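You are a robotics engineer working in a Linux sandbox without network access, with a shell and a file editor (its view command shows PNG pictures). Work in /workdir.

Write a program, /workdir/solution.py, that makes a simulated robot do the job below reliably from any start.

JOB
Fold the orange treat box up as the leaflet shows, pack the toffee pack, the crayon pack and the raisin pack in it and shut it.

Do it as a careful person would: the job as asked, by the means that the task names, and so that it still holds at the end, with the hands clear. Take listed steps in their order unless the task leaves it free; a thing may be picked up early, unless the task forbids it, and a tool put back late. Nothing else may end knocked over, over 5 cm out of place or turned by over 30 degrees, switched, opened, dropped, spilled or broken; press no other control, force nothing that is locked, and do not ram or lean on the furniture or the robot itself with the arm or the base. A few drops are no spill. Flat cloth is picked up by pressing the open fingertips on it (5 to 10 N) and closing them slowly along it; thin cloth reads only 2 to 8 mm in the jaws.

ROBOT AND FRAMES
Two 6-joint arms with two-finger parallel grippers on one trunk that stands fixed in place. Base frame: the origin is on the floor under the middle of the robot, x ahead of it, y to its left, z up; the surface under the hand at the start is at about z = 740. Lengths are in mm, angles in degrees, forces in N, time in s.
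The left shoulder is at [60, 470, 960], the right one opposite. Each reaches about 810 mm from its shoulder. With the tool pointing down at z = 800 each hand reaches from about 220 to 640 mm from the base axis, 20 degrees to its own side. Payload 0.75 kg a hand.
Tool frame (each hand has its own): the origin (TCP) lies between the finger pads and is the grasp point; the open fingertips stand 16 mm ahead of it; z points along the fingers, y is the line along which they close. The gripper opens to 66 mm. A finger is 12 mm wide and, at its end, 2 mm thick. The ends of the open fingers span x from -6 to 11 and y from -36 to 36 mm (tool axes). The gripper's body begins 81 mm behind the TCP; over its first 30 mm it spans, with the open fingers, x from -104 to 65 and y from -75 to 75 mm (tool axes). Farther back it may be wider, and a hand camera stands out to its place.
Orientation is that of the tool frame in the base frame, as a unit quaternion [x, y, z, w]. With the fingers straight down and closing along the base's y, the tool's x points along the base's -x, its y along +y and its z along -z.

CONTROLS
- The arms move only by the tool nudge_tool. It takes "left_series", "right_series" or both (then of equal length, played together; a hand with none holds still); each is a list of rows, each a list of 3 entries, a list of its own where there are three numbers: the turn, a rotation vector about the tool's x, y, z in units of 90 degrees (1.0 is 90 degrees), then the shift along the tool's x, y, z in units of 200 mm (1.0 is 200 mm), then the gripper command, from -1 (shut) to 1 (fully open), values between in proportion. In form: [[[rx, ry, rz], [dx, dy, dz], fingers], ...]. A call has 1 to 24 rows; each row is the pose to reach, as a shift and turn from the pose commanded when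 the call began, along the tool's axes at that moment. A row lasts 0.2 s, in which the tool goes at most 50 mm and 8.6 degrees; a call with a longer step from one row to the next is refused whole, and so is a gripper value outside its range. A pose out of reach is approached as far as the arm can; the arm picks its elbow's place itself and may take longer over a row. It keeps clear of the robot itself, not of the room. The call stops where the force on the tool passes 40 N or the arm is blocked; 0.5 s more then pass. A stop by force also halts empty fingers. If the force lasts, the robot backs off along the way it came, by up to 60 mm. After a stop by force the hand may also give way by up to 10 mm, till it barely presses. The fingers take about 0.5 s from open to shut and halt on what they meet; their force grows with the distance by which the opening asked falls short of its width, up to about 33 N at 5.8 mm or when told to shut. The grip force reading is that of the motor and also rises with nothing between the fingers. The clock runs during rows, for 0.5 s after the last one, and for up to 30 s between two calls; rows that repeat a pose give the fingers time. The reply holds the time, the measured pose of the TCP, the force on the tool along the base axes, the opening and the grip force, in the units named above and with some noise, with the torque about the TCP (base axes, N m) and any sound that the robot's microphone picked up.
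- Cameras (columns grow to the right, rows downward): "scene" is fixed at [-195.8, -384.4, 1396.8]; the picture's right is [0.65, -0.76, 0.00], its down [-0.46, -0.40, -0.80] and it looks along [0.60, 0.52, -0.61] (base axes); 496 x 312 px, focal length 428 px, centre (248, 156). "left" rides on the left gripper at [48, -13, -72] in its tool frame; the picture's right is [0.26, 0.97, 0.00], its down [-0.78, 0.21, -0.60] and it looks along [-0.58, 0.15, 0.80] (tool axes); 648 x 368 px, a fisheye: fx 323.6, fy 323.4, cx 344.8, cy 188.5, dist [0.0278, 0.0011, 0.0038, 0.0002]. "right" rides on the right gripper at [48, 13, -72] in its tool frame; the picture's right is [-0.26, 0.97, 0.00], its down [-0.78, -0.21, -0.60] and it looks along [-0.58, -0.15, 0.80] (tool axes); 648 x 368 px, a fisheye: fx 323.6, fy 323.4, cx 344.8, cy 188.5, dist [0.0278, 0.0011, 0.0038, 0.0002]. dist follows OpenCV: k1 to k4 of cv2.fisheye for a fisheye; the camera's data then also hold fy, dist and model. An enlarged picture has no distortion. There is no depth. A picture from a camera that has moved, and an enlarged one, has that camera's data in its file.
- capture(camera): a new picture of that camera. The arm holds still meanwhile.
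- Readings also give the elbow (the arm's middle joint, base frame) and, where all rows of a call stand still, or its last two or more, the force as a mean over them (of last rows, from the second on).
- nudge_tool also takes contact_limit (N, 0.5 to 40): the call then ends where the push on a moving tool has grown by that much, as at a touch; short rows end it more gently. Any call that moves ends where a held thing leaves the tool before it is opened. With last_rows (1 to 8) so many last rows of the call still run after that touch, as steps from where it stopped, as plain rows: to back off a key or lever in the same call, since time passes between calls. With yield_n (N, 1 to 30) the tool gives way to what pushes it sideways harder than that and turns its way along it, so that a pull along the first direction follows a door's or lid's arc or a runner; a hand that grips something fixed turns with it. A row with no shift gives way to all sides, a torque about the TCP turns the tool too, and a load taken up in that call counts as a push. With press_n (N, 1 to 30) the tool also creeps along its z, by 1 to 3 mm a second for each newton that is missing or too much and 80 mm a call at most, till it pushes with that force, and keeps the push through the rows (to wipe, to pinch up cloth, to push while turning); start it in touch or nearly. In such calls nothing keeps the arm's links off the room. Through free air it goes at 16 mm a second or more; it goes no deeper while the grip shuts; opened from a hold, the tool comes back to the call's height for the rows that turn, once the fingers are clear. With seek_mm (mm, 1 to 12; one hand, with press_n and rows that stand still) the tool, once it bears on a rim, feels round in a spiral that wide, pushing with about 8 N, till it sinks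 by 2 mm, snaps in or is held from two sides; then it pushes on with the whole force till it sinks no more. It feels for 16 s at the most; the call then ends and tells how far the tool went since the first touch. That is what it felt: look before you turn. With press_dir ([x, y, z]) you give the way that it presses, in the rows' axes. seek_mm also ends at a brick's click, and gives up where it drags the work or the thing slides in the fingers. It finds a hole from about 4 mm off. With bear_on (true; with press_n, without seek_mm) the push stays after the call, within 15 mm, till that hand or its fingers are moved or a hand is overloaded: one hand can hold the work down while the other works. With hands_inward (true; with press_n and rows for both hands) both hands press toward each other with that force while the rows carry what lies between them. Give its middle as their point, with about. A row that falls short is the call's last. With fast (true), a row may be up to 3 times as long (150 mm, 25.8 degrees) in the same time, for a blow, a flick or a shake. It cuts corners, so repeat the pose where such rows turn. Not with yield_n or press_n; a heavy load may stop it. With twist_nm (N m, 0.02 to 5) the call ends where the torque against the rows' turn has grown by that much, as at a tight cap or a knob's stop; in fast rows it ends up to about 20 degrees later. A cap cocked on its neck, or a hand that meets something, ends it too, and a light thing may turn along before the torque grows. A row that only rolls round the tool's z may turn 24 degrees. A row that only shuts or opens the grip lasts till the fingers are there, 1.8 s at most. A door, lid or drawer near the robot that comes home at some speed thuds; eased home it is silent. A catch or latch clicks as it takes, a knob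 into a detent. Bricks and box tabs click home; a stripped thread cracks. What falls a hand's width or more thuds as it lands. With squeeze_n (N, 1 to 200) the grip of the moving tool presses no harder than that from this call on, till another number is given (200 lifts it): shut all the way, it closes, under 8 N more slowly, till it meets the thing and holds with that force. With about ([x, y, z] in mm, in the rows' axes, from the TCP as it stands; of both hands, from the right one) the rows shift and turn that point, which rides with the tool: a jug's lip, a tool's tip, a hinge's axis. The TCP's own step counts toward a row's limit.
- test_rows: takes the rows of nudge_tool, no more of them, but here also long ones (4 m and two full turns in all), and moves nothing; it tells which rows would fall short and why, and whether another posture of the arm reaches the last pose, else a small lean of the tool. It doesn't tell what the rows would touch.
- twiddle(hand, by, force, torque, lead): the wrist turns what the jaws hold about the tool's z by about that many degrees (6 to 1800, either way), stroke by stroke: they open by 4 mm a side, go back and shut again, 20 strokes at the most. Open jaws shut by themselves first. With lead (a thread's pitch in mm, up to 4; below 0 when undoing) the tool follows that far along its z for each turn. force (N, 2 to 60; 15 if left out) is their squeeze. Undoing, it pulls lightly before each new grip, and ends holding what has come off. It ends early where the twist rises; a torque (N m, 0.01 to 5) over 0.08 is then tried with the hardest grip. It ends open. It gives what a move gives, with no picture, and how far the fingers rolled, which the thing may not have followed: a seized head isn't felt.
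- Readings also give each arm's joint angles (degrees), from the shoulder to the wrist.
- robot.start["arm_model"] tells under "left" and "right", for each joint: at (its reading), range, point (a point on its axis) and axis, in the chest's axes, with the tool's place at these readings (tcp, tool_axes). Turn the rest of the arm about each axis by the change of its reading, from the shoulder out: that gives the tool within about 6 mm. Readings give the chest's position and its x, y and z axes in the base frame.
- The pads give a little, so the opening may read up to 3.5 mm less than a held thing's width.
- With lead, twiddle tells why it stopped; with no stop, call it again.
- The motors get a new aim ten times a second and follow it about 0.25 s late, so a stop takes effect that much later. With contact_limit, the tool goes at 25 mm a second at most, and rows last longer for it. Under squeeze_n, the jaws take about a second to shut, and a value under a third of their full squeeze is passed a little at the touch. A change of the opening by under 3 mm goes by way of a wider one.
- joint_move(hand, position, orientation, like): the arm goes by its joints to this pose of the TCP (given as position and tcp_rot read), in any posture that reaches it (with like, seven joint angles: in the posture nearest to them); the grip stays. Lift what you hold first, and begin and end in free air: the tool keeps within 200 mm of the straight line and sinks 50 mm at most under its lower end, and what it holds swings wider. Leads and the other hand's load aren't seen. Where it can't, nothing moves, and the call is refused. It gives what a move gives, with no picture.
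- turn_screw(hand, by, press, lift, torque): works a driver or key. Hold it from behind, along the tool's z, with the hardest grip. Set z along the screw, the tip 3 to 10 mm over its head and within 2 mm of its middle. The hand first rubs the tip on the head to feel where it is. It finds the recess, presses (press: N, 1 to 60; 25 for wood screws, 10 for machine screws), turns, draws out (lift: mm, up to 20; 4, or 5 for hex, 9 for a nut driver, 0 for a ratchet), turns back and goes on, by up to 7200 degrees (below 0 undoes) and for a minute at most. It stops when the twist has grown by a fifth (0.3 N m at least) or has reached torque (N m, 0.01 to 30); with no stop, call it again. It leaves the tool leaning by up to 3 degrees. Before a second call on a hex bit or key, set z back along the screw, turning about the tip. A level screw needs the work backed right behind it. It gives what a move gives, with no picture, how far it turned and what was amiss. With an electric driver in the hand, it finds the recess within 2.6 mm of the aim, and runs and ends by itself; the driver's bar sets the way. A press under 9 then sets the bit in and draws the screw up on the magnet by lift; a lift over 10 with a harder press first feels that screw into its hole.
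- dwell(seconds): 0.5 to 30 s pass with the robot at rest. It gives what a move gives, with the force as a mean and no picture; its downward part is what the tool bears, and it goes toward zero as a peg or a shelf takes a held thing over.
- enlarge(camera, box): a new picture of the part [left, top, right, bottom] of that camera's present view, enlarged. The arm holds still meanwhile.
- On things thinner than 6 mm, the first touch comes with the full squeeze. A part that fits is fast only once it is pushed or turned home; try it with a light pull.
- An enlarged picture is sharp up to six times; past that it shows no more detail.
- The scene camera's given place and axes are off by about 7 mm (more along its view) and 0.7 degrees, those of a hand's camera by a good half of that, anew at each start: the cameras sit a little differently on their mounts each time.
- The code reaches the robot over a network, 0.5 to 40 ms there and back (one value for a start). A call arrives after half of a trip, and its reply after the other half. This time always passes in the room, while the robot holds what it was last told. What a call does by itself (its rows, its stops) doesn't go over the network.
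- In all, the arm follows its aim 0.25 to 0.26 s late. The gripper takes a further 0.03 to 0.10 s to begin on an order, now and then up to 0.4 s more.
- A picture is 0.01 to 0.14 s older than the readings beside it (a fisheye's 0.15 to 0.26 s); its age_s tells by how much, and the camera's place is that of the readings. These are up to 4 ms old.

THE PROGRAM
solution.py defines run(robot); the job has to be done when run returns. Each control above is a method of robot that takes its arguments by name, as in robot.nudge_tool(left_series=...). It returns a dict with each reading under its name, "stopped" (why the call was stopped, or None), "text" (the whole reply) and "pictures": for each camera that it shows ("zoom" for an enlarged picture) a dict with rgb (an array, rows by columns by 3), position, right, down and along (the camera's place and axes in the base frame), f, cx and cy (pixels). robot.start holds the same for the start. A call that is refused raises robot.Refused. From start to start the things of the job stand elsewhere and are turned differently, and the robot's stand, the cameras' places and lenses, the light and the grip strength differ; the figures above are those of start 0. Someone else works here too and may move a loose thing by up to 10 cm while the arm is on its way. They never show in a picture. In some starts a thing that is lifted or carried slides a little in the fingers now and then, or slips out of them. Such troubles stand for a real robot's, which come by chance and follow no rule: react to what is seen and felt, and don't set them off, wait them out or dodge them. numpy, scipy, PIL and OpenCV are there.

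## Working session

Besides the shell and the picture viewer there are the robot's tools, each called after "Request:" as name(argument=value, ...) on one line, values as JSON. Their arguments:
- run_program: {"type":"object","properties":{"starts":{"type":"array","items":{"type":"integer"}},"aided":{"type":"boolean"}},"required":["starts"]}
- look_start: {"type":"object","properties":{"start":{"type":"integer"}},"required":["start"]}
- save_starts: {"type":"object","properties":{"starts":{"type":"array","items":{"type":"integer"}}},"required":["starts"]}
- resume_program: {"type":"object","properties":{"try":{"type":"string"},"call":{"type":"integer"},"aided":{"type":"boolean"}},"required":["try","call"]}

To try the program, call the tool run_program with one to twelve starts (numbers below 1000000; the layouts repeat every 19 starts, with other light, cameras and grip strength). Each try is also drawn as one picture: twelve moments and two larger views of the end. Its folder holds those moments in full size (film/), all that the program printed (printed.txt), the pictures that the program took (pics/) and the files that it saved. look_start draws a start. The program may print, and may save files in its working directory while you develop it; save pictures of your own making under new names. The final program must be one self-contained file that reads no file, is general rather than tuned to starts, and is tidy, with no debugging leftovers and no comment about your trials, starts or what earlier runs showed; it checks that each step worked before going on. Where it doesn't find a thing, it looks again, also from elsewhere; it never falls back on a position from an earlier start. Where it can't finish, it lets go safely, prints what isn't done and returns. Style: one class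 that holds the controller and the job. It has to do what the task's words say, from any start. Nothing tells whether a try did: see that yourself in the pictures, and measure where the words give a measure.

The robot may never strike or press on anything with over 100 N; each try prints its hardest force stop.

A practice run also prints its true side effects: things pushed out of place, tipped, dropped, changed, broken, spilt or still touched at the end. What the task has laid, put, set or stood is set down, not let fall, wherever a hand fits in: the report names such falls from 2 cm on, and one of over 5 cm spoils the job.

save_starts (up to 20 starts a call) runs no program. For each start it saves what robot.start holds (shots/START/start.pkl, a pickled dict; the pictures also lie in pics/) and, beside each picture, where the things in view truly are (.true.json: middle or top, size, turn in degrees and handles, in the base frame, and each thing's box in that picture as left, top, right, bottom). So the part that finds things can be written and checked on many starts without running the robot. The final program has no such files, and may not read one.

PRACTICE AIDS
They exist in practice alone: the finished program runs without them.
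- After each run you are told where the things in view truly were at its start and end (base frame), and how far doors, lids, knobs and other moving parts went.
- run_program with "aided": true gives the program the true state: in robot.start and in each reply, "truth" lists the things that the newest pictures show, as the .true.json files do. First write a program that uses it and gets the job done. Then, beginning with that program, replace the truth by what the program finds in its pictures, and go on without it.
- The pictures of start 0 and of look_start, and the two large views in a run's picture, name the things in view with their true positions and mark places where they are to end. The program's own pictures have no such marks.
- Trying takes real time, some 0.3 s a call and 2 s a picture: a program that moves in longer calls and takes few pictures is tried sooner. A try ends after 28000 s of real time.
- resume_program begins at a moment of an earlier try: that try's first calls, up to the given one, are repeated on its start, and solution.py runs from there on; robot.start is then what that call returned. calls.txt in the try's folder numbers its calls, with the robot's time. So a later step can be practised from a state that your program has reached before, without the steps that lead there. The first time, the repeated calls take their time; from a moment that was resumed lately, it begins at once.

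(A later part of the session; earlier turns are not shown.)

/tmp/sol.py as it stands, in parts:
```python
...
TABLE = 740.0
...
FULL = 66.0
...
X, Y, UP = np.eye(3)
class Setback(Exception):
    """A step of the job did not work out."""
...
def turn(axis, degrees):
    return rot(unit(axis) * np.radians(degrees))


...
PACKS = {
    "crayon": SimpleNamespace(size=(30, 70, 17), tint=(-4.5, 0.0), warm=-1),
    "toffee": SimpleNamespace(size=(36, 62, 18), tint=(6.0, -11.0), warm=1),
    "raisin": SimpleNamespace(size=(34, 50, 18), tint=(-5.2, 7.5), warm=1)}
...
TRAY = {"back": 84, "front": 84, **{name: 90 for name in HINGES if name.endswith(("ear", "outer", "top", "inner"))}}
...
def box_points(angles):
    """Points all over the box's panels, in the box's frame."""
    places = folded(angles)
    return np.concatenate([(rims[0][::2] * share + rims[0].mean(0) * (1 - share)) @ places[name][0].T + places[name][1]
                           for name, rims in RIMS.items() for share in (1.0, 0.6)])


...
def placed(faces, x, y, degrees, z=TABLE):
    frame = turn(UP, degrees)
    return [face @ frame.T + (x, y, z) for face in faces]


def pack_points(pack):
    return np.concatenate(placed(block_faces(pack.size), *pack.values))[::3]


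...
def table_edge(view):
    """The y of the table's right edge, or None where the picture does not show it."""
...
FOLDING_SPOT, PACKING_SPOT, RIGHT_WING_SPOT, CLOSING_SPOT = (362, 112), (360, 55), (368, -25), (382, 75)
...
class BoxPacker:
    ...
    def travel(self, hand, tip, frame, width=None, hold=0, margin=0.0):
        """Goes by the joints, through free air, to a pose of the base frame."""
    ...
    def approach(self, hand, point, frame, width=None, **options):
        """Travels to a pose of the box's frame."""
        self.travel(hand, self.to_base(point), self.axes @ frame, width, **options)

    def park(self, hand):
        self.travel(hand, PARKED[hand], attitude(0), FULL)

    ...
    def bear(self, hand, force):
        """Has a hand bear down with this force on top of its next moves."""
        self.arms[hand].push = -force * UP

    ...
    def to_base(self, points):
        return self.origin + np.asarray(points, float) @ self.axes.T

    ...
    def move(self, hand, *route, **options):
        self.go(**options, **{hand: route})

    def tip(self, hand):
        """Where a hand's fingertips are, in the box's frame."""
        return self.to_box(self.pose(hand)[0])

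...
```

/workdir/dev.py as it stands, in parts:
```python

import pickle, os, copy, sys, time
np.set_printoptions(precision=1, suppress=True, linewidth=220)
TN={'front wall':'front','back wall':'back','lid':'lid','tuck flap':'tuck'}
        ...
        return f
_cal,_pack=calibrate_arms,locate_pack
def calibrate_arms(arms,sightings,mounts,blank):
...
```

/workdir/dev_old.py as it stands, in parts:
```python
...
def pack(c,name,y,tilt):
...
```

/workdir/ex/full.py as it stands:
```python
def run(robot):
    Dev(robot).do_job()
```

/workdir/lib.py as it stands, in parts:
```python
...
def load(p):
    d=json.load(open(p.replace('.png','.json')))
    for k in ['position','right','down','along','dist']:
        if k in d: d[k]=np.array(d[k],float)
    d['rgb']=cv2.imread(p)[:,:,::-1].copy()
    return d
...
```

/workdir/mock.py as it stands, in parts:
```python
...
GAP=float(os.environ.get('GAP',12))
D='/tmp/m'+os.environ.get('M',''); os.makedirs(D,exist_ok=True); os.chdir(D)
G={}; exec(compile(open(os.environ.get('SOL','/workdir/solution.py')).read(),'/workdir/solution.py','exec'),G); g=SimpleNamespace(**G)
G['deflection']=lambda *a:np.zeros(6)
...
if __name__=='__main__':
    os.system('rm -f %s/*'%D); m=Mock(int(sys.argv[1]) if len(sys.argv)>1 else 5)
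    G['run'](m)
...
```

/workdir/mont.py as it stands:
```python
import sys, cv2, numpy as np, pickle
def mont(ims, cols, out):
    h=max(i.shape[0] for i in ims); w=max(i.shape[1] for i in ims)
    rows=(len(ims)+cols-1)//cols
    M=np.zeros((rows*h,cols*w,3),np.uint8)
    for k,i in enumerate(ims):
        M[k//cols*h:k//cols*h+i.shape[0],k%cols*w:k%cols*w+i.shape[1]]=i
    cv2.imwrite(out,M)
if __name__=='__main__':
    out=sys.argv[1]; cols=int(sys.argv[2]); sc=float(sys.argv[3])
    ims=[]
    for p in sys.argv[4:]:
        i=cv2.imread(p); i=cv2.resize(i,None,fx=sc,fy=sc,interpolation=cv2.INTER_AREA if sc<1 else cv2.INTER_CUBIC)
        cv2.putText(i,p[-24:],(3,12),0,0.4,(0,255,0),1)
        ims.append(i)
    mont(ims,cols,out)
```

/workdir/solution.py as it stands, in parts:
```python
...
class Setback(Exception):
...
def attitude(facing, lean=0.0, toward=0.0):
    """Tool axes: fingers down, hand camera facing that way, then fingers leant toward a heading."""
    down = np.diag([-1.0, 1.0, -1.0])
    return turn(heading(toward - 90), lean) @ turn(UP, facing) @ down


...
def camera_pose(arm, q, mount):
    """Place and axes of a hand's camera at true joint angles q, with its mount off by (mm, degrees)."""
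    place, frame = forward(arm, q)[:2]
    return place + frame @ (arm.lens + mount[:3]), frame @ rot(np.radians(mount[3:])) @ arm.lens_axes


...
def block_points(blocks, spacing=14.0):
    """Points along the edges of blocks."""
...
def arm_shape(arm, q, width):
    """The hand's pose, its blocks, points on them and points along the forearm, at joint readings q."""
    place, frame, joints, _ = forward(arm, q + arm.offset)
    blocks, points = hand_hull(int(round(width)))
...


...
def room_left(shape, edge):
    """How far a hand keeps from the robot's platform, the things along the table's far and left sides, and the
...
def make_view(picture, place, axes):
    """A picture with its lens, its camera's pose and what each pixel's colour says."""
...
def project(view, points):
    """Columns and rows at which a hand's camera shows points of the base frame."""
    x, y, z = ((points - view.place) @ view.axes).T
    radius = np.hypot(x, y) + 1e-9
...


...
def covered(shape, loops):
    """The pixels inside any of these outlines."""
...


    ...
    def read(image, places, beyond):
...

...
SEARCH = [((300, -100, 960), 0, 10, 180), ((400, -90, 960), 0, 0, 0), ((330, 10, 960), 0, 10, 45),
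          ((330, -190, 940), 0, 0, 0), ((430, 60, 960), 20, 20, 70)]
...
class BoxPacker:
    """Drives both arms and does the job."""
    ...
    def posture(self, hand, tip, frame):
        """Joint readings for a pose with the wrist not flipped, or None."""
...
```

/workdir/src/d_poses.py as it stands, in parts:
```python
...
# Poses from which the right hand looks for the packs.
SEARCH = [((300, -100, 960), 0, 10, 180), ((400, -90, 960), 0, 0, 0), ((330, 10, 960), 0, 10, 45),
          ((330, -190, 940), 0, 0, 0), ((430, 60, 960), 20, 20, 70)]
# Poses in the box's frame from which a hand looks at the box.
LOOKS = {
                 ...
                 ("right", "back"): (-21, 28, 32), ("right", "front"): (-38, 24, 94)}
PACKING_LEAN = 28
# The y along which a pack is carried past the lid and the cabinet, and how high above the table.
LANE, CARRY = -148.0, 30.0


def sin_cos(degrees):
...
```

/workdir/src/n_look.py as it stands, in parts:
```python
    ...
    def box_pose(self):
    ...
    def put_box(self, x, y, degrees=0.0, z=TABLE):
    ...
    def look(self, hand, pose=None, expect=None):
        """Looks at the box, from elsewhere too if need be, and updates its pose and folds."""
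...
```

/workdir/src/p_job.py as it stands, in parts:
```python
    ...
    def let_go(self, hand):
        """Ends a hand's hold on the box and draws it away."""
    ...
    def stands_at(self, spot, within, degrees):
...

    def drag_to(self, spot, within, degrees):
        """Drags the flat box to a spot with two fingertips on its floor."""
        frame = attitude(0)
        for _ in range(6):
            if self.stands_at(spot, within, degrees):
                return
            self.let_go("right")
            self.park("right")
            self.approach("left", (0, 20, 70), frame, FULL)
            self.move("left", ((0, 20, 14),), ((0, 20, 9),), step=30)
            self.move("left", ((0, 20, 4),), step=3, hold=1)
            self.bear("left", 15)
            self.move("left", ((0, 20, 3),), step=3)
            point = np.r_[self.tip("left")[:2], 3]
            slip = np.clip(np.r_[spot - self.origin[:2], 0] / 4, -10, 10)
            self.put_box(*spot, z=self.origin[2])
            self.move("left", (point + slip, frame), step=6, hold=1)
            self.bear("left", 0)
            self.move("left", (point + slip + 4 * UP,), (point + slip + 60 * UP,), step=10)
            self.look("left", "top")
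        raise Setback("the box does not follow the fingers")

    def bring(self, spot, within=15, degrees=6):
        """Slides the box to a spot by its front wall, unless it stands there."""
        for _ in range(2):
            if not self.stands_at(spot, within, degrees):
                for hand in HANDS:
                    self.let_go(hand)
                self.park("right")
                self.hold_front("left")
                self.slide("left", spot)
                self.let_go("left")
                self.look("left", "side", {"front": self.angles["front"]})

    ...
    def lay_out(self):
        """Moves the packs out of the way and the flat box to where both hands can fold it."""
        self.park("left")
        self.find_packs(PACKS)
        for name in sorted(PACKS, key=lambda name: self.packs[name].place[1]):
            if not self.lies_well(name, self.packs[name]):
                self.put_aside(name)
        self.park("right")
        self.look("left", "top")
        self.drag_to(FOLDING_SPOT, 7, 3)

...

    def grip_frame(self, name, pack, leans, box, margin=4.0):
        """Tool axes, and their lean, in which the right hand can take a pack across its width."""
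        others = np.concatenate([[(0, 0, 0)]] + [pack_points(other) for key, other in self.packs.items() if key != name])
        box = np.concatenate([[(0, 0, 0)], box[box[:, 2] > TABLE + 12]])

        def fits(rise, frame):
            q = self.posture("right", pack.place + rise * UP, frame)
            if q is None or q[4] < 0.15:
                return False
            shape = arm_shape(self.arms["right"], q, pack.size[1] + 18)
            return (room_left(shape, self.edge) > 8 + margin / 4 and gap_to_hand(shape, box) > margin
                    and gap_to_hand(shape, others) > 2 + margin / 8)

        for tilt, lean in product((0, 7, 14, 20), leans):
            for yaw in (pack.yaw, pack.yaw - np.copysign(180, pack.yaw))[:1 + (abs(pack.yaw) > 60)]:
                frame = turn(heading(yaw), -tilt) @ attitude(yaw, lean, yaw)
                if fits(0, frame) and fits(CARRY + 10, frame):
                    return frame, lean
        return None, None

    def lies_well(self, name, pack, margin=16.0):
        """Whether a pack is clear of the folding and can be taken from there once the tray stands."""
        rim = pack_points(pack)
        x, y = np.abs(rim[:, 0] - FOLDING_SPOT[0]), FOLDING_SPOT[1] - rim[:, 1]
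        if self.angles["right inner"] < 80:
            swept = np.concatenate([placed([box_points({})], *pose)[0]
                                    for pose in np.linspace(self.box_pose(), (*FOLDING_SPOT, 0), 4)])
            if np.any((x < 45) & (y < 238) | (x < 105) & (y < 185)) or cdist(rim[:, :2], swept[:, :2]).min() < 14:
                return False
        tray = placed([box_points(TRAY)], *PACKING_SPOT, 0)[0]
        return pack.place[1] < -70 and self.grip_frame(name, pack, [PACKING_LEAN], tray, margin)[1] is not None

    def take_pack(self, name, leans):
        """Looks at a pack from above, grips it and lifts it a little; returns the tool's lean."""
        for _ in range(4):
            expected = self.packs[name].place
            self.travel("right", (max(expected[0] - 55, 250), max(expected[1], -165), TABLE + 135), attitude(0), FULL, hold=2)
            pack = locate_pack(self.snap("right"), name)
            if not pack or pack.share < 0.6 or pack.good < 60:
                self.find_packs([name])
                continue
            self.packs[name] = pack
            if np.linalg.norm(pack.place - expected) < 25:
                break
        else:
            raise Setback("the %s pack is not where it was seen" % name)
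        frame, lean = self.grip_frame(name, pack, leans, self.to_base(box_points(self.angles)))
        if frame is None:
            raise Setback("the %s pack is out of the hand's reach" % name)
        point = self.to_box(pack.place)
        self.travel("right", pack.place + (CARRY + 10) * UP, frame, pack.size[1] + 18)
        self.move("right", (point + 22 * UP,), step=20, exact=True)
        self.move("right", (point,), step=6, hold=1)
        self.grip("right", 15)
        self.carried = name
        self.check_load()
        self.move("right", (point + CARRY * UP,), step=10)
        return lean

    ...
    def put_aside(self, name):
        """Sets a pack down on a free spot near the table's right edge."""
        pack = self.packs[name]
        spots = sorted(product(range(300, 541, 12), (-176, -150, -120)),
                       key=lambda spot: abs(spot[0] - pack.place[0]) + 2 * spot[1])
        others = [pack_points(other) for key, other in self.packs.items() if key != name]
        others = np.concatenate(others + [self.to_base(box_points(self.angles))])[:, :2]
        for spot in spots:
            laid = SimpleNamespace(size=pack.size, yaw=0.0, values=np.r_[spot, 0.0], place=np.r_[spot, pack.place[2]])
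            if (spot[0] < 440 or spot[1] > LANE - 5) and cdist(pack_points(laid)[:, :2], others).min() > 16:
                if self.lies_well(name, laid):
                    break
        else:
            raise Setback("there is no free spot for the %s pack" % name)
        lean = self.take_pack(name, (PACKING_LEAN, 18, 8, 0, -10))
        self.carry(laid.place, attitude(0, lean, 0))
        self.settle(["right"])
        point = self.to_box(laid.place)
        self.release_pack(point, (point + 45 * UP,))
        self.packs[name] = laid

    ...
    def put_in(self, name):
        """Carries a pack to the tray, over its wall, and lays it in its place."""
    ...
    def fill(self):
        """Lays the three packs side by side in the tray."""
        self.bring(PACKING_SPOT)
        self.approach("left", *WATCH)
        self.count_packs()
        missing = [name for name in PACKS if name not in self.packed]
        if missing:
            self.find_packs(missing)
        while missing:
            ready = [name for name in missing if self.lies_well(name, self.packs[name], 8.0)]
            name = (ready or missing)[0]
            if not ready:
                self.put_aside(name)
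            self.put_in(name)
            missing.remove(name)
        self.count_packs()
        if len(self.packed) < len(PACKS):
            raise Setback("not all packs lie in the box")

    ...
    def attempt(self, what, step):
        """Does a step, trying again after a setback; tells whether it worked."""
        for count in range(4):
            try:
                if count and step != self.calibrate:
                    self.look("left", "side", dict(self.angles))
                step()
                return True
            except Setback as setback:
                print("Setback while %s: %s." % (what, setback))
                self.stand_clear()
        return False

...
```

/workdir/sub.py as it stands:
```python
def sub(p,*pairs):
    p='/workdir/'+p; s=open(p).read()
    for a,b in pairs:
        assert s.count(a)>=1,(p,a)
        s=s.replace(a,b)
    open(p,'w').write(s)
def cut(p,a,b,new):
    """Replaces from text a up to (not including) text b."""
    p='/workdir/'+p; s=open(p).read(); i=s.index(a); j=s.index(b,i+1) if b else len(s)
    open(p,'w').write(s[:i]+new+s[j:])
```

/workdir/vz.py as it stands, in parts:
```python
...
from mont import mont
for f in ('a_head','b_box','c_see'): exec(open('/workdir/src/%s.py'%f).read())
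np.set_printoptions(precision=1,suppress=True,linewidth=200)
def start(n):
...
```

Request:
resume_program(try="080_start13", call=34, aided=false)

```text
start 13: the program ran to its end; ended at 172 s after 54 calls; force stops 0; side effects: none; picture: runs/082_start13/film.png
truly, at the start (base frame, mm): orange treat box middle [300.0, 144.0, 741.0], turned -116.0 degrees; toffee pack middle [253.0, -137.0, 749.0], turned -102.0 degrees; orange treat box inside top [303.0, 143.0, 743.0], turned -116.0 degrees; crayon pack middle [499.0, -55.0, 748.0], turned -62.0 degrees; raisin pack middle [516.0, -132.0, 749.0], turned -66.0 degrees; orange treat box left back ear middle [412.0, 203.0, 741.0], turned to 0.0 degrees (shut 90.0, open 0.0); orange treat box back wall middle [368.0, 111.0, 741.0], turned to -0.0 degrees (shut 90.0, open 0.0); orange treat box right lid wing middle [396.0, -3.0, 741.0], turned to 0.0 degrees (shut 90.0, open 0.0); orange treat box left outer wall middle [347.0, 241.0, 741.0], turned to -0.0 degrees (shut 90.0, open 0.0); orange treat box left lid wing middle [475.0, 158.0, 741.0], turned to 0.0 degrees (shut 90.0, open 0.0); orange treat box left wall top middle [360.0, 266.0, 741.0], turned to -0.0 degrees (shut 90.0, open 0.0); orange treat box lid middle [435.0, 78.0, 741.0], turned to -0.0 degrees (shut 90.0, open 0.0); orange treat box left inner wall middle [371.0, 291.0, 741.0], turned to 0.0 degrees (shut 90.0, open 0.0); orange treat box right back ear middle [322.0, 20.0, 741.0], turned to 0.0 degrees (shut 90.0, open 0.0); orange treat box left front ear middle [278.0, 269.0, 741.0], turned to -0.0 degrees (shut 90.0, open 0.0); orange treat box front wall middle [232.0, 178.0, 741.0], turned to 0.0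 degrees (shut 90.0, open 0.0)
truly, at the end (base frame, mm): orange treat box middle [332.0, 119.0, 741.0], turned -93.0 degrees; toffee pack middle [253.0, -137.0, 749.0], turned -102.0 degrees; orange treat box inside top [336.0, 119.0, 743.0], turned -93.0 degrees; crayon pack middle [499.0, -59.0, 748.0], turned -66.0 degrees; raisin pack middle [516.0, -132.0, 749.0], turned -66.0 degrees; orange treat box left front ear middle [262.0, 225.0, 742.0], turned to 0.0 degrees (shut 90.0, open 0.0); orange treat box front wall middle [256.0, 123.0, 742.0], turned to 0.2 degrees (shut 90.0, open 0.0); orange treat box left outer wall middle [337.0, 227.0, 742.0], turned to 0.1 degrees (shut 90.0, open 0.0); orange treat box left wall top middle [339.0, 254.0, 742.0], turned to -0.3 degrees (shut 90.0, open 0.0); orange treat box left inner wall middle [340.0, 281.0, 742.0], turned to 0.3 degrees (shut 90.0, open 0.0); orange treat box left back ear middle [412.0, 217.0, 742.0], turned to 0.0 degrees (shut 90.0, open 0.0); orange treat box back wall middle [408.0, 115.0, 742.0], turned to 0.0 degrees (shut 90.0, open 0.0); orange treat box right front ear middle [252.0, 21.0, 742.0], turned to 0.3 degrees (shut 90.0, open 0.0); orange treat box right outer wall middle [326.0, 11.0, 742.0], turned to 0.0 degrees (shut 90.0, open 0.0); handle tip middle [309.0, 392.0, 746.0], turned 0.0 degrees; orange treat box right wall top middle [325.0, -17.0, 742.0], turned to 0.0 degrees (shut 90.0, open 0.0)
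truly, parts that move: orange treat box left back ear turns from 90 (shut) to 0 (open) degrees: 0 at the start, 0 to 0 on the way, 0 at the end; orange treat box back wall turns from 90 (shut) to 0 (open) degrees: -0 at the start, -0 to 0.1 on the way, 0 at the end; orange treat box right lid wing turns from 90 (shut) to 0 (open) degrees: 0 at the start, 0 to 0 on the way, 0 at the end; orange treat box left outer wall turns from 90 (shut) to 0 (open) degrees: -0 at the start, -0.1 to 0.1 on the way, 0.1 at the end; orange treat box left lid wing turns from 90 (shut) to 0 (open) degrees: 0 at the start, 0 to 0.1 on the way, 0.1 at the end; orange treat box left wall top turns from 90 (shut) to 0 (open) degrees: -0 at the start, -0.3 to -0 on the way, -0.3 at the end; orange treat box lid turns from 90 (shut) to 0 (open) degrees: -0 at the start, -0 to -0 on the way, 0 at the end; orange treat box left inner wall turns from 90 (shut) to 0 (open) degrees: 0 at the start, 0 to 0.3 on the way, 0.3 at the end
  look 37 g191 0.99 at[300.7 146.2 -25.7] z-0.0 sd[0.5 0.6 0.2]
  look 45 g176 0.97 at[292. 132.2 -12.2] z-0.3 sd[0.4 0.6 0.2]
ARC [300.7 146.2 -25.7] -> [292.  132.2 -12.2] want (330, 130) 0 (1.2, 10) t 8.600000000000009
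  look 53 g217 0.98 at[326.5 128.3 -0.6] z-0.1 sd[0.3 0.5 0.1]
ARC [292.  132.2 -12.2] -> [326.5 128.3  -0.6] want (330, 130) 0 (1.2, 10) t 7.699999999999989
  look 61 g230 0.99 at[328.6 127.5 -27.6] z0.0 sd[0.4 0.4 0.1]
ARC [326.5 128.3  -0.6] -> [328.6 127.5 -27.6] want (330, 130) -25 (1.2, 10) t 9.5
  look 70 g233 0.98 at[340.3 118. -6.8] z0.1 sd[0.3 0.5 0.1]
DRAG [328.6 127.5 -27.6] -> [340.3 118.   -6.8] want (330, 130) 0 (1.5, 7, 40, 6) t 13.599999999999994
  look 79 g221 0.97 at[341.3 113.9 -11.6] z-0.3 sd[0.4 0.5 0.2]
DRAG [340.3 118.   -6.8] -> [341.3 113.9 -11.6] want (330, 130) -20 (1.5, 5, 40, 6) t 11.399999999999977
  look 88 g222 0.98 at[333.3 120.5 -2.3] z0.0 sd[0.3 0.5 0.1]
DRAG [341.3 113.9 -11.6] -> [333.3 120.5  -2.3] want (330, 130) 0 (1.3, 4, 40, 6) t 11.300000000000011
```

```bash
cd /workdir; ./b; cat > /tmp/cov.py <<'E'
import pickle,numpy as np,itertools
G={}; exec(open('/workdir/solution.py').read(),G); globals().update(G)
st=pickle.load(open('/workdir/shots/5/start.pkl','rb'))
c=BoxPacker(SimpleNamespace(start=st)); arm=c.arms['right']; pic=st['pictures']['right']
v0=make_view(pic,np.zeros(3),np.eye(3))
dark=cv2.dilate((v0.bright<.35).astype(np.uint8),np.ones((9,9)))
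# own fingers
q=arm.rest; S=arm_shape(arm,q,66); v=make_view(pic,*camera_pose(arm,q,np.zeros(6)))
F=[block_points(b[None],5)@S.frame.T+S.place for b in S.blocks[5:]]
m=covered((368,648),[cv2.convexHull(project(v,f).astype(np.float32))[:,0] for f in F if ((f-v.place)@v.axes[:,2]).min()>5])
xs=np.arange(230,600,20); ys=np.arange(-200,100,20)
def cover(tip,*ang):
    q=c.posture('right',np.array(tip,float),attitude(*ang))
    if q is None: return None
    v.place,v.axes=camera_pose(arm,q,np.zeros(6)); out=np.zeros((len(xs),len(ys)),int)
    for i,x in enumerate(xs):
        for j,y in enumerate(ys):
            P=np.array([[x+a,y+b,750] for a in(-38,0,38) for b in(-26,0,26)],float); p=project(v,P)
            if np.all((p>8)&(p<(640,360))) and not m[p[:,1].astype(int),p[:,0].astype(int)].any(): out[i,j]=1+(np.linalg.norm(P[4]-v.place)<400)
    return out,np.degrees(q).round(),room_left(arm_shape(arm,q,66),-220)
import sys
L=eval(sys.argv[1]) if len(sys.argv)>1 else SEARCH
R=[cover(*s) for s in L]
for s,r in zip(L,R): print(s,None if r is None else r[1:])
R=[r[0] for r in R if r]
for i in range(len(xs))[::-1]: print(xs[i],'  '.join(''.join('.+#'[k] for k in r[i][::-1]) for r in R+[np.max(R,0)]))
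E
python3 /tmp/cov.py "[((300,-100,960),0,10,180),((270,-90,950),0,22,180),((400,-90,960),0,10,180),((300,0,930),0,20,140),((330,-190,940),0,15,180),((380,20,930),10,20,90)]"
```

```text
((300, -100, 960), 0, 10, 180) (array([53., 22., 76.,  8., 88., 52.]), np.float64(111.71397086649574))
((270, -90, 950), 0, 22, 180) (array([52., 26., 74., 17., 93., 51.]), np.float64(117.88106244467463))
((400, -90, 960), 0, 10, 180) (array([ 45.,  40.,  46.,   7., 101.,  46.]), np.float64(99.99985842050205))
((300, 0, 930), 0, 20, 140) (array([55., 35., 63., 20., 81., 52.]), np.float64(131.57760041850082))
((330, -190, 940), 0, 15, 180) (array([40., 17., 89., 10., 86., 39.]), np.float64(56.38384538554374))
((380, 20, 930), 10, 20, 90) (array([52., 37., 58., 13., 69., 39.]), np.float64(144.69055659416574))
590 ....+++++++++++  ...............  .....##########  +++............  ++.......++++++  #####..........  ###############
570 .....++++++++++  ++.............  ......#########  +++++..........  ++.......######  #####..........  #####+#########
550 .....++++++++++  +++++..........  ......#########  #######........  ++........#####  ####...........  ###############
530 .....+++##+++++  ++++++++.......  ......########.  ##########.....  +.........#####  ####...........  ###############
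510 .....#########+  ++++#########+.  ......########.  ##########.....  +.........#####  ####...........  ###############
490 ......#########  ....###########  ......########.  #########......  +..........####  ####...........  ###############
470 ......#########  .....##########  ......########.  #########......  +..........####  ####...........  ###############
450 ......#########  .....##########  ......########.  ########.......  ...........####  ####...........  ###############
430 .......########  .....##########  ......########.  ########.......  +...........###  ####...........  ###############
410 .......########  ......#########  ......########.  #######........  ............###  ##############.  ###############
390 .......########  ......#########  .........######  #######........  #...........###  ....##########.  ###############
370 .......########  ......#########  ............###  #######........  ...........####  ........#####..  ###############
350 .......########  ......########.  ...............  #######........  ##..........###  ...........##..  ###############
330 .......########  ......########.  ...............  #######........  ..#........####  ...............  ###############
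310 .......########  ......########.  ...............  #######........  ............###  ...............  ###############
290 .........######  ......########.  ...............  #######........  ...............  ...............  ###############
270 .............##  .......#######.  ...............  ...###########.  ...............  ...............  ...############
250 ...............  ......########.  ...............  ......#########  ...............  ...............  ......#########
230 ...............  ......########.  ...............  .........######  ...............  ...............  ......#########
```

```bash
cd /workdir; ls runs/080_start15/pics | sed -n 14,22p; rm -f v/a.png; python3 mont.py v/a.png 2 1 $(ls runs/080_start15/pics/*.png | sed -n 15,18p)
```

```text
014_left.png
016_left.json
016_left.png
019_left.json
019_left.png
023_left.json
023_left.png
028_right.json
028_right.png
```

View /workdir/v/a.png

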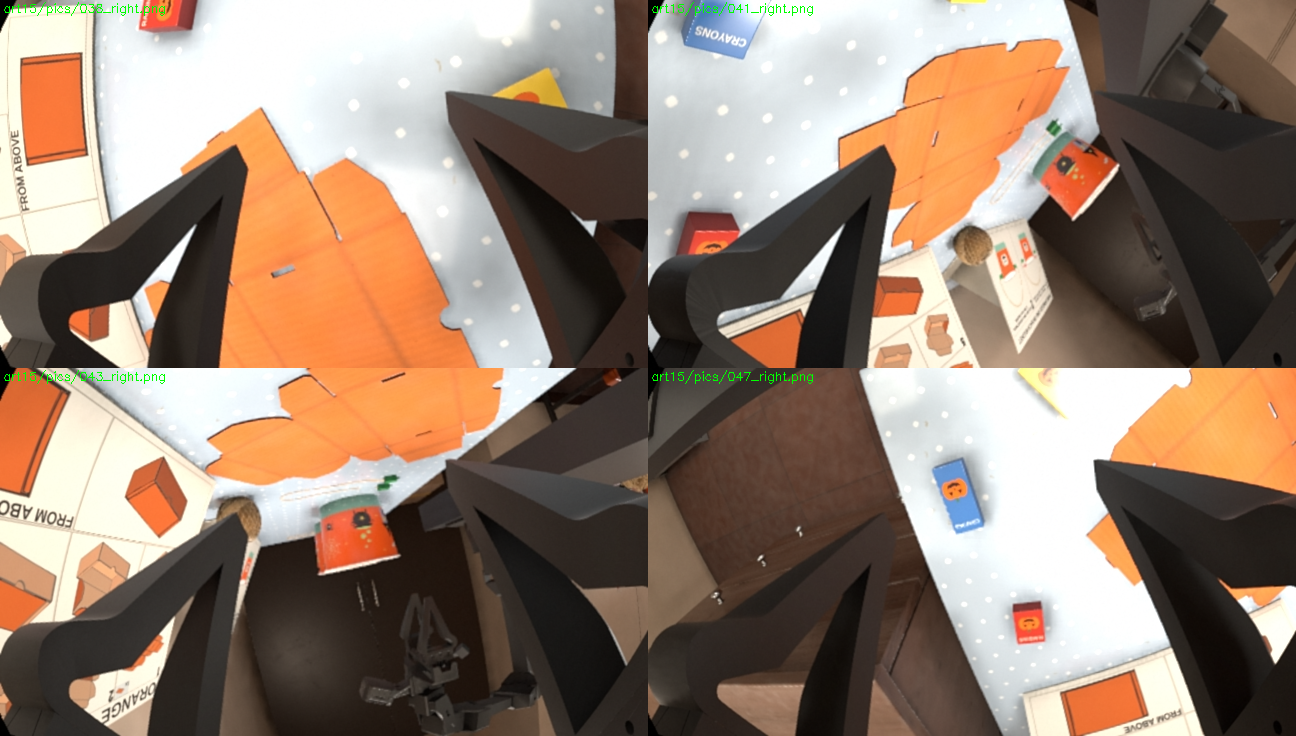

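```bash
cd /workdir; python3 /tmp/cov.py "[((280,-80,950),0,20,180),((270,0,930),-8,28,160),((390,-60,950),0,10,160),((290,-170,940),0,24,180),((300,40,910),-10,25,130),((270,-60,900),-10,30,170)]"
```

```text
((280, -80, 950), 0, 20, 180) (array([53., 28., 71., 16., 94., 52.]), np.float64(111.48640359559681))
((270, 0, 930), -8, 28, 160) (array([55., 39., 58., 27., 91., 61.]), np.float64(99.54476515949113))
((390, -60, 950), 0, 10, 160) (array([47., 41., 46.,  9., 97., 48.]), np.float64(116.97406626518526))
((290, -170, 940), 0, 24, 180) (array([43., 19., 89., 16., 91., 41.]), np.float64(72.99944785924376))
((300, 40, 910), -10, 25, 130) (array([56., 40., 60., 25., 75., 60.]), np.float64(116.21477450555471))
((270, -60, 900), -10, 30, 170) (array([51., 34., 73., 26., 89., 56.]), np.float64(96.65783782585822))
590 +++............  ...............  ...###########.  ++.............  ...............  ...............  +++###########.
570 ++++++.........  ...............  ...##########..  +++++..........  #..............  ...............  #++##########..
550 +++++++++......  ...............  ....#########..  +++++++........  ##.............  ...............  ##++#########..
530 +++++######++++  ...............  ....########...  ++++++#####....  ###............  ...............  ###+########+++
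510 ....##########+  #..............  ....########...  ++++###########  ####...........  ...............  ###############
490 ....###########  ##.............  ....########...  ++.......######  ######.........  ##.............  ###############
470 .....##########  .###...........  ....########...  ++.......######  #######........  ####...........  ###############
450 .....##########  .######........  ....########...  +.........#####  ########.......  ...............  ###############
430 .....##########  .########......  ....########...  +.........#####  #######........  .....###.......  ###############
410 .....#########.  .##########....  ....########...  ..........#####  ######.........  ......####.....  ###############
390 .....#########.  .#########.....  .....#######...  ..........#####  #####..........  .....#########.  ###############
370 ......#######..  .#########.....  .........######  ..........#####  #####..........  ......#######..  ###############
350 ......#######..  .########......  ............###  ...........####  ####...........  ......#######..  ###############
330 ......#######..  .########......  ...............  ...........####  ####...........  ......######...  ###############
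310 ......#######..  .#######.......  ...............  ...........####  ####...........  .....######....  ###############
290 ......#######..  .#######.......  ...............  ...........####  ####...........  ......#####....  ###############
270 ......#######..  .#######.......  ...............  ##.........####  ####...........  ......#####....  ###############
250 ......#######..  .#######.......  ...............  ..........#####  ..##...........  ......#####....  .##############
230 .........######  .#######.......  ...............  .............##  ....#####......  .....######....  .##############
```

```bash
cd /workdir; cat > /tmp/e.py <<'E'
import sys; sys.path.insert(0,'/workdir')
from sub import *
cut('src/p_job.py','    def drag_to(','    def bring(','''    def drag_to(self, spot, within, degrees):
        """Drags and turns the flat box to a spot with two fingertips on its left flap."""
        point, frame = 163 * Y, attitude(-90, 15, 90)
        for _ in range(7):
            if self.stands_at(spot, within, degrees):
                return
            self.let_go("right")
            self.park("right")
            self.approach("left", point + 70 * UP, frame, FULL)
            self.move("left", (point + 14 * UP,), (point + 10 * UP,), step=30)
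            self.move("left", (point + 5 * UP,), step=3, hold=1)
            self.bear("left", 10)
            self.move("left", (point + 4 * UP,), step=3)
            touch, before = np.r_[self.tip("left")[:2], 4], self.box_pose()
            start = self.to_base(touch)
            self.put_box(*spot, z=self.origin[2])
            end = touch + np.clip((self.to_base(touch) - start) / 4, -10, 10)
            self.move("left", (end, turn(UP, -before[2] / 10) @ frame), step=6, hold=1)
            self.bear("left", 0)
            self.move("left", (self.tip("left") + 4 * UP,), (self.tip("left") + 60 * UP,), step=10)
            self.look("left", "top")
        raise Setback("the box does not follow the fingers")

''')
cut('src/d_poses.py','SEARCH = [','# Poses in the box','''SEARCH = [((285, -95, 950), 0, 20, 180), ((270, 0, 930), -8, 28, 160), ((390, -60, 950), 0, 10, 160),
          ((290, -170, 940), 0, 24, 180), ((300, 40, 910), -10, 25, 130)]
''')
sub('src/p_job.py',
 ('def lies_well(self, name, pack, margin=16.0):','def lies_well(self, name, pack, margin=8.0):'),
 ('''            if np.any((x < 45) & (y < 238) | (x < 105) & (y < 185)) or cdist(rim[:, :2], swept[:, :2]).min() < 14:
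                return False''','''            if np.any((x < 40 + margin / 2) & (y < 232 + margin / 2) | (x < 100 + margin / 2) & (y < 180 + margin / 2)):
                return False
            if cdist(rim[:, :2], swept[:, :2]).min() < 4 + margin:
                return False'''),
 ('if self.lies_well(name, laid):','if self.lies_well(name, laid, 16.0):'),
 ('self.lies_well(name, self.packs[name], 8.0)','self.lies_well(name, self.packs[name], 6.0)'))
sub('dev.py',
 ("import pickle, os, copy, sys, time\n","import pickle, os, copy, sys, time, builtins\n_out=open('out.txt','w',buffering=1)\ndef print(*a,**k):\n    if 'file' in k: return builtins.print(*a,**k)\n    builtins.print(*a,file=_out)\n    if os.getcwd().startswith('/tmp/m') or str(a[0]).startswith(('Setback','Not done','The box','While')): builtins.print(*a)\n"),
 ("_cal,_pack=","_edge=table_edge\ndef table_edge(view):\n    e=_edge(view); print('  edge',e); return e\n_cal,_pack="))
E
python3 /tmp/e.py && ./b ex/full.py && time ./ma 0 4 6 10 12 13 15 11
```

```text
== 0 0 mock ok t=818 travel=326 calls=408 pics=50
   # 87 crank_wall:1125<raise_walls  ROOM table 28 room 1
   # 88 crank_wall:1126<raise_walls  ROOM table 27 room 4
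   # 101 crank_wall:1125<raise_walls  ROOM table 28 room 1
   # 102 crank_wall:1126<raise_walls  ROOM table 27 room 4
   # 123 fold_ear:1167<fold_ears  ROOM table 31 room 7
   # 324 fold_tuck:1513<attempt  ROOM table 61 room 8
   # 331 shut:1558<attempt  GAP 9
Setback while shutting the lid: the lid has sprung open.
== 4 0 mock ok t=770 travel=313 calls=389 pics=49
   # 39 travel:845<take_pack  ROOM table 128 room 10
   # 40 take_pack:1323<put_aside  ROOM table 110 room 10
   # 41 take_pack:1324<put_aside  ROOM table 88 room 10
   # 42 grip:1026<take_pack  ROOM table 88 room 10
   # 43 take_pack:1328<put_aside  ROOM table 95 room 10
   # 44 carry:1336<put_aside  ROOM table 120 room 10
   # 63 take_pack:1324<put_aside  ROOM table 70 room 10
   # 64 grip:1026<take_pack  ROOM table 70 room 10
   # 109 crank_wall:1125<raise_walls  ROOM table 28 room 0
   # 110 crank_wall:1126<raise_walls  ROOM table 27 room 4
   # 123 crank_wall:1125<raise_walls  ROOM table 27 room 0
   # 124 crank_wall:1126<raise_walls  ROOM table 26 room 3
   # 145 fold_ear:1167<fold_ears  ROOM table 31 room 7
   # 346 fold_tuck:1513<attempt  ROOM table 61 room 7
   # 353 shut:1558<attempt  GAP 9
== 6 0 mock ok t=117 travel=105 calls=67 pics=22
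Setback while laying it out: the right hand cannot reach [445. -18. 875.].
Setback while laying it out: the right hand cannot reach [445. -18. 875.].
Setback while laying it out: the right hand cannot reach [445. -18. 875.].
Setback while laying it out: the right hand cannot reach [445. -18. 875.].
Not done: laying it out, raising the front and back walls, folding in the ears, folding the side walls, packing, folding the wings, folding the tuck f
== 10 0 mock ok t=737 travel=304 calls=367 pics=47
   # 87 crank_wall:1125<raise_walls  ROOM table 28 room 0
   # 88 crank_wall:1126<raise_walls  ROOM table 27 room 4
   # 101 crank_wall:1125<raise_walls  ROOM table 27 room 0
   # 102 crank_wall:1126<raise_walls  ROOM table 26 room 4
   # 123 fold_ear:1167<fold_ears  ROOM table 31 room 7
   # 217 take_pack:1323<put_in  ROOM table 69 room 12
   # 218 take_pack:1324<put_in  ROOM table 48 room 10
   # 219 grip:1026<take_pack  ROOM table 48 room 10
   # 220 take_pack:1328<put_in  ROOM table 57 room 10
   # 242 travel:845<take_pack  ROOM table 88 room 11
   # 243 take_pack:1323<put_in  ROOM table 70 room 11
   # 244 take_pack:1324<put_in  ROOM table 48 room 11
   # 245 grip:1026<take_pack  ROOM table 48 room 11
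   # 246 take_pack:1328<put_in  ROOM table 58 room 11
   # 324 fold_tuck:1513<attempt  ROOM table 61 room 8
   # 331 shut:1558<attempt  GAP 9
== 12 0 mock ok t=770 travel=312 calls=389 pics=49
   # 109 crank_wall:1125<raise_walls  ROOM table 28 room 0
   # 110 crank_wall:1126<raise_walls  ROOM table 27 room 4
   # 123 crank_wall:1125<raise_walls  ROOM table 27 room 0
   # 124 crank_wall:1126<raise_walls  ROOM table 26 room 3
   # 145 fold_ear:1167<fold_ears  ROOM table 31 room 7
   # 264 travel:845<take_pack  ROOM table 95 room 11
   # 265 take_pack:1323<put_in  ROOM table 77 room 11
   # 266 take_pack:1324<put_in  ROOM table 55 room 11
   # 346 fold_tuck:1513<attempt  ROOM table 61 room 7
   # 353 shut:1558<attempt  GAP 9
== 13 0 mock ok t=755 travel=309 calls=378 pics=48
   # 59 travel:845<park  ROOM table 130 room 4
   # 98 crank_wall:1125<raise_walls  ROOM table 27 room -1
   # 99 crank_wall:1126<raise_walls  ROOM table 27 room 3
   # 112 crank_wall:1125<raise_walls  ROOM table 27 room -0
   # 113 crank_wall:1126<raise_walls  ROOM table 26 room 3
   # 134 fold_ear:1167<fold_ears  ROOM table 31 room 6
   # 253 travel:845<take_pack  ROOM table 95 room 11
   # 254 take_pack:1323<put_in  ROOM table 77 room 11
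   # 255 take_pack:1324<put_in  ROOM table 55 room 11
   # 256 grip:1026<take_pack  ROOM table 55 room 11
   # 257 take_pack:1328<put_in  ROOM table 65 room 11
   # 258 carry:1336<put_in  ROOM table 85 room 11
   # 335 fold_tuck:1513<attempt  ROOM table 61 room 7
   # 341 shut:1557<attempt  GAP 11
   # 342 shut:1558<attempt  GAP 9
== 15 0 mock ok t=742 travel=305 calls=367 pics=47
   # 44 carry:1336<put_aside  ROOM table 100 room 11
   # 45 release_pack:1348<put_aside  ROOM table 70 room 11
   # 46 release_pack:1351<put_aside  ROOM table 70 room 11
   # 47 release_pack:1353<put_aside  ROOM table 85 room 11
   # 48 travel:845<park  ROOM table 145 room 5
   # 87 crank_wall:1125<raise_walls  ROOM table 28 room 0
   # 88 crank_wall:1126<raise_walls  ROOM table 27 room 4
   # 101 crank_wall:1125<raise_walls  ROOM table 27 room 1
   # 102 crank_wall:1126<raise_walls  ROOM table 26 room 4
   # 123 fold_ear:1167<fold_ears  ROOM table 31 room 7
   # 229 travel:845<take_pack  ROOM table 95 room 10
   # 230 take_pack:1323<put_in  ROOM table 77 room 10
   # 231 take_pack:1324<put_in  ROOM table 55 room 10
   # 324 fold_tuck:1513<attempt  ROOM table 61 room 8
   # 331 shut:1558<attempt  GAP 9
== 11 0 mock ok t=116 travel=104 calls=67 pics=22
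Setback while laying it out: the right hand cannot reach [431.  -4. 875.].
Setback while laying it out: the right hand cannot reach [431.  -4. 875.].
Setback while laying it out: the right hand cannot reach [431.  -4. 875.].
Setback while laying it out: the right hand cannot reach [431.  -4. 875.].
Not done: laying it out, raising the front and back walls, folding in the ears, folding the side walls, packing, folding the wings, folding the tuck f
real	1m2.119s
user	2m1.407s
sys	0m1.005s
```

```bash
cd /workdir; cat > /tmp/e.py <<'E'
import sys; sys.path.insert(0,'/workdir')
from sub import *
sub('src/p_job.py',
 ('''            self.travel("right", (max(expected[0] - 55, 250), max(expected[1], -165), TABLE + 135), attitude(0), FULL, hold=2)
''','''            tips = [np.maximum(np.r_[expected[:2], 0] - (55 + back, back / 2, 0), (250, -165, TABLE + 135))
                    for back in range(0, 200, 20)]
            tip = next((tip for tip in tips if self.posture("right", tip, attitude(0)) is not None), tips[-1])
            self.travel("right", tip, attitude(0), FULL, hold=2)
'''))
E
python3 /tmp/e.py && ./b ex/full.py && time ./ma 1 2 3 5 6 7 8 9 11 14 16 17 18 | grep -v -E 'crank_wall|fold_ear:|fold_tuck:|shut:|room 1[012]$|lid has sprung'
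```

```text
== 1 0 mock ok t=743 travel=306 calls=369 pics=47
== 2 0 mock ok t=736 travel=305 calls=367 pics=47
== 3 0 mock ok t=772 travel=315 calls=389 pics=49
== 5 0 mock ok t=725 travel=301 calls=356 pics=46
== 6 0 mock ok t=758 travel=309 calls=378 pics=48
   # 59 travel:845<park  ROOM table 130 room 5
== 7 0 mock ok t=767 travel=313 calls=389 pics=49
== 8 0 mock ok t=724 travel=301 calls=356 pics=46
== 9 0 mock ok t=750 travel=306 calls=378 pics=48
== 11 0 mock ok t=755 travel=310 calls=378 pics=48
== 14 0 mock ok t=738 travel=305 calls=367 pics=47
== 16 0 mock ok t=751 travel=308 calls=378 pics=48
== 17 0 mock ok t=742 travel=306 calls=367 pics=47
   # 48 travel:845<park  ROOM table 130 room 4
== 18 0 mock ok t=106 travel=106 calls=63 pics=25
Setback while laying it out: the crayon pack is out of the hand's reach.
Setback while laying it out: the crayon pack is out of the hand's reach.
Setback while laying it out: the crayon pack is out of the hand's reach.
Setback while laying it out: the crayon pack is out of the hand's reach.
Not done: laying it out, raising the front and back walls, folding in the ears, folding the side walls, packing, folding the wings, folding the tuck f
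real	1m55.154s
user	3m41.678s
sys	0m1.647s
```

```bash
cd /workdir; cat > /tmp/e.py <<'E'
import sys; sys.path.insert(0,'/workdir')
from sub import *
sub('src/p_job.py',
 ('''        for name in sorted(PACKS, key=lambda name: self.packs[name].place[1]):
            if not self.lies_well(name, self.packs[name]):
                self.put_aside(name)
''','''        awkward = [name for name, pack in self.packs.items() if not self.lies_well(pack, [])]
        while awkward:
            name = self.easiest(awkward)
            self.put_aside(name)
            if name in awkward:
                awkward.remove(name)
'''),
 ('''    def grip_frame(self, name, pack, leans, box, margin=4.0):
        """Tool axes, and their lean, in which the right hand can take a pack across its width."""
        others = np.concatenate([[(0, 0, 0)]] + [pack_points(other) for key, other in self.packs.items() if key != name])
''','''    def beside(self, name):
        """The other packs that lie on the table."""
        return [pack for key, pack in self.packs.items() if key != name]

    def grip_frame(self, pack, others, leans, box, margin=4.0):
        """Tool axes, and their lean, in which the right hand can take a pack across its width."""
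        others = np.concatenate([[(0, 0, 0)]] + [pack_points(other) for other in others])
'''),
 ('def lies_well(self, name, pack, margin=8.0):','def lies_well(self, pack, others, margin=8.0):'),
 ('self.grip_frame(name, pack, [PACKING_LEAN], tray, margin)[1] is not None\n','''self.grip_frame(pack, others, [PACKING_LEAN], tray, margin)[1] is not None

    def easiest(self, names):
        """One of these packs that can be taken now, else a pack that is in the way of that."""
        box = self.to_base(box_points(self.angles))
        for name in sorted(self.packs, key=lambda name: (name not in names, self.packs[name].place[1])):
            if self.grip_frame(self.packs[name], self.beside(name), LEANS, box)[1] is not None:
                return name
        raise Setback("the %s pack is out of the hand's reach" % names[0])
'''),
 ('self.grip_frame(name, pack, leans, self.to_base','self.grip_frame(pack, self.beside(name), leans, self.to_base'),
 ('''        others = [pack_points(other) for key, other in self.packs.items() if key != name]
        others = np.concatenate(others + [self.to_base(box_points(self.angles))])[:, :2]
''','''        others = [pack_points(other) for other in self.packs.values()]
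        others = np.concatenate(others + [self.to_base(box_points(self.angles))])[:, :2]
'''),
 ('self.lies_well(name, laid, 16.0)','self.lies_well(laid, self.beside(name), 16.0)'),
 ('(PACKING_LEAN, 18, 8, 0, -10))','LEANS)'),
 ('''        while missing:
            ready = [name for name in missing if self.lies_well(name, self.packs[name], 6.0)]
            name = (ready or missing)[0]
            if not ready:
                self.put_aside(name)
            self.put_in(name)
            missing.remove(name)
''','''        while missing:
            ready = [name for name in missing if self.lies_well(self.packs[name], self.beside(name), 6.0)]
            name = ready[0] if ready else self.easiest(missing)
            if not ready:
                self.put_aside(name)
            self.put_in(name)
            missing.remove(name)
'''))
sub('src/d_poses.py',('PACKING_LEAN = 28\n','''# How far the fingers lean forward on a pack that goes into the tray, and on one that is only put aside.
PACKING_LEAN, LEANS = 28, (28, 18, 8, 0, -10)
'''))
sub('src/p_job.py',('''        while awkward:
            name = self.easiest(awkward)
            self.put_aside(name)
            if name in awkward:
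                awkward.remove(name)
''','''        for _ in range(2 * len(PACKS)):
            if awkward:
                name = self.easiest(awkward)
                self.put_aside(name)
                awkward = [other for other in awkward if other != name]
'''),
('''        others = [pack_points(other) for other in self.packs.values()]
''','''        others = [pack_points(other) for other in self.beside(name)]
'''))
E
python3 /tmp/e.py && ./b ex/full.py && time ./ma 18 4 12 3 | grep -v -E 'crank_wall|fold_ear:|fold_tuck:|shut:|room 1[012]$|lid has sprung'; grep -c 'release_pack.*put_aside' /tmp/m*/log.txt
```

```text
== 18 0 mock ok t=114 travel=102 calls=67 pics=22
Setback while laying it out: there is no free spot for the raisin pack.
Setback while laying it out: there is no free spot for the raisin pack.
Setback while laying it out: there is no free spot for the raisin pack.
Setback while laying it out: there is no free spot for the raisin pack.
Not done: laying it out, raising the front and back walls, folding in the ears, folding the side walls, packing, folding the wings, folding the tuck f
== 4 0 mock ok t=758 travel=311 calls=378 pics=48
== 12 0 mock ok t=770 travel=312 calls=389 pics=49
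== 3 0 mock ok t=772 travel=315 calls=389 pics=49
/tmp/m/log.txt:0
/tmp/m0/log.txt:3
/tmp/m1/log.txt:3
/tmp/m10/log.txt:3
/tmp/m11/log.txt:6
/tmp/m12/log.txt:9
/tmp/m13/log.txt:6
/tmp/m14/log.txt:3
/tmp/m15/log.txt:3
/tmp/m16/log.txt:6
/tmp/m17/log.txt:3
/tmp/m18/log.txt:3
/tmp/m2/log.txt:3
/tmp/m3/log.txt:9
/tmp/m4/log.txt:6
/tmp/m5/log.txt:0
/tmp/m6/log.txt:6
/tmp/m7/log.txt:9
/tmp/m8/log.txt:0
/tmp/m9/log.txt:6
real	0m39.192s
user	1m3.859s
sys	0m0.531s
```

```bash
cd /workdir; grep -E 'pack|edge' /tmp/m18/out.txt | head -12; cat > /tmp/lw.py <<'E'
import pickle,numpy as np,itertools
G={}; exec(''.join(open('/workdir/src/'+f).read() for f in sorted(__import__('os').listdir('/workdir/src'))),G); globals().update(G)
st=pickle.load(open('/workdir/shots/18/start.pkl','rb'))
c=BoxPacker(SimpleNamespace(start=st)); c.edge=-220; c.put_box(*FOLDING_SPOT)
def P(n,x,y,a):
    w,l,h=PACKS[n].size; return SimpleNamespace(size=(l,w,h),yaw=a,values=np.array([x,y,a]),place=np.array([x,y,740+h/2]))
tray = placed([box_points(TRAY)], *PACKING_SPOT, 0)[0]
for m in (8,16):
  print('margin',m)
  for x in range(560,250,-20):
    print(x,'   '.join(''.join('#' if c.lies_well(P('crayon',x,y,a),[],m) else '.' for y in range(-60,-200,-10)) for a in (-25,0,25)))
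E
python3 /tmp/lw.py
```

```text
margin 8
560 ...###########   ..###########.   ..#########...
540 ......########   .....########.   ..#########...
520 .......#######   .....########.   .....######...
500 .........#####   ........#####.   ......#####...
480 .......#######   .........####.   .......####...
460 ...........###   .........####.   .....######...
440 ..........####   ........######   .......#####..
420 ..........####   ........######   ........######
400 ..........####   ........######   .........#####
380 ..........####   ........######   ..........####
360 ..........####   ........######   ..........####
340 ..........####   ........######   ..........####
320 .........#####   ........######   ..........####
300 ........######   ........######   ..........####
280 .......#######   .....#########   .......#######
260 ..............   ..............   ..............
margin 16
560 .....#########   ..###########.   ..#########...
540 .......#######   ......#######.   ..#########...
520 .........#####   ......#######.   ......#####...
500 ..........#..#   .........####.   .......####...
480 .........###.#   .........#.##.   .........##...
460 ............##   .........#....   .......####...
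440 ...........###   .........#####   ........####..
420 ..........####   .........#####   ........######
400 ..........####   .........#####   .........#####
380 ..........####   .........#####   ..........####
360 ..........####   .........#####   ..........####
340 ..........####   .........#####   ..........####
320 .........#####   .........#####   ..........####
300 ........######   .........#####   ..........####
280 .......#######   .........#####   ........######
260 ..............   ..............   ..............grep: /tmp/m18/out.txt: No such file or directory
```

```bash
cd /workdir; grep -E 'pack|edge' /tmp/mock18.txt | head -16 | cut -c1-120
```

```text
  edge -220.0
  pack crayon [ 472.7 -165.1    9. ] g129 0.99 h17
  pack raisin [ 488.8 -102.1 -153.6] g116 0.99 h18
  pack toffee [ 359.5 -102.1   27. ] g126 0.96 h18
  pack toffee [ 359.5 -102.1   27. ] g127 1.00 h18
Setback while laying it out: there is no free spot for the raisin pack.
  edge -220.0
  pack crayon [ 472.7 -165.1    9. ] g129 0.99 h17
  pack raisin [ 488.7 -102.1   26.3] g116 1.00 h18
  pack toffee [ 360.2 -176.     0.2] g128 0.98 h18
Setback while laying it out: there is no free spot for the raisin pack.
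  edge -220.0
  pack crayon [ 472.7 -165.1    9. ] g129 0.99 h17
  pack raisin [ 488.8 -102.1 -153.5] g116 1.00 h18
  pack toffee [ 360.2 -176.     0.2] g128 0.98 h18
Setback while laying it out: there is no free spot for the raisin pack.
```

```bash
cd /workdir; cat > /tmp/e.py <<'E'
import sys; sys.path.insert(0,'/workdir')
from sub import *
sub('src/p_job.py',
 ('''        spots = sorted(product(range(300, 541, 12), (-176, -150, -120)),
                       key=lambda spot: abs(spot[0] - pack.place[0]) + 2 * spot[1])
''',''),
 ("        for spot in spots:\n","        for spot in ((x, y) for y in (-176, -150, -120) for x in range(300, 561, 10)):\n"))
sub('mock.py',("os.system('rm -f %s/*'%D); ",""),("os.chdir(D)\n","os.chdir(D); os.system('rm -f %s/*'%D)\n"))
E
python3 /tmp/e.py && ./b ex/full.py && time ./ma 18 4 12 3 7 9| grep -v -E 'crank_wall|fold_ear:|fold_tuck:|shut:|room 1[012]$|lid has sprung'
```

```text
== 18 0 mock ok t=753 travel=309 calls=378 pics=48
== 4 0 mock ok t=759 travel=311 calls=378 pics=48
== 12 0 mock ok t=769 travel=311 calls=389 pics=49
== 3 0 mock ok t=773 travel=316 calls=389 pics=49
== 7 0 mock ok t=768 travel=313 calls=389 pics=49
== 9 0 mock ok t=750 travel=307 calls=378 pics=48
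real	0m57.742s
user	1m52.947s
sys	0m0.879s
```

```bash
cd /workdir; cat > /tmp/e.py <<'E'
import sys; sys.path.insert(0,'/workdir')
from sub import *
sub('src/p_job.py',("        for count in range(4):\n","        for count in range(TRIES):\n"))
sub('src/d_poses.py',("LANE, CARRY = -148.0, 30.0\n","LANE, CARRY = -148.0, 30.0\nTRIES = 4\n"))
E
python3 /tmp/e.py; cat ex/full.py; printf 'TRIES=2\ndef run(robot):\n    Dev(robot).do_job()\n' > ex/full2.py; ./b ex/full2.py
```

```text
def run(robot):
    Dev(robot).do_job()
```

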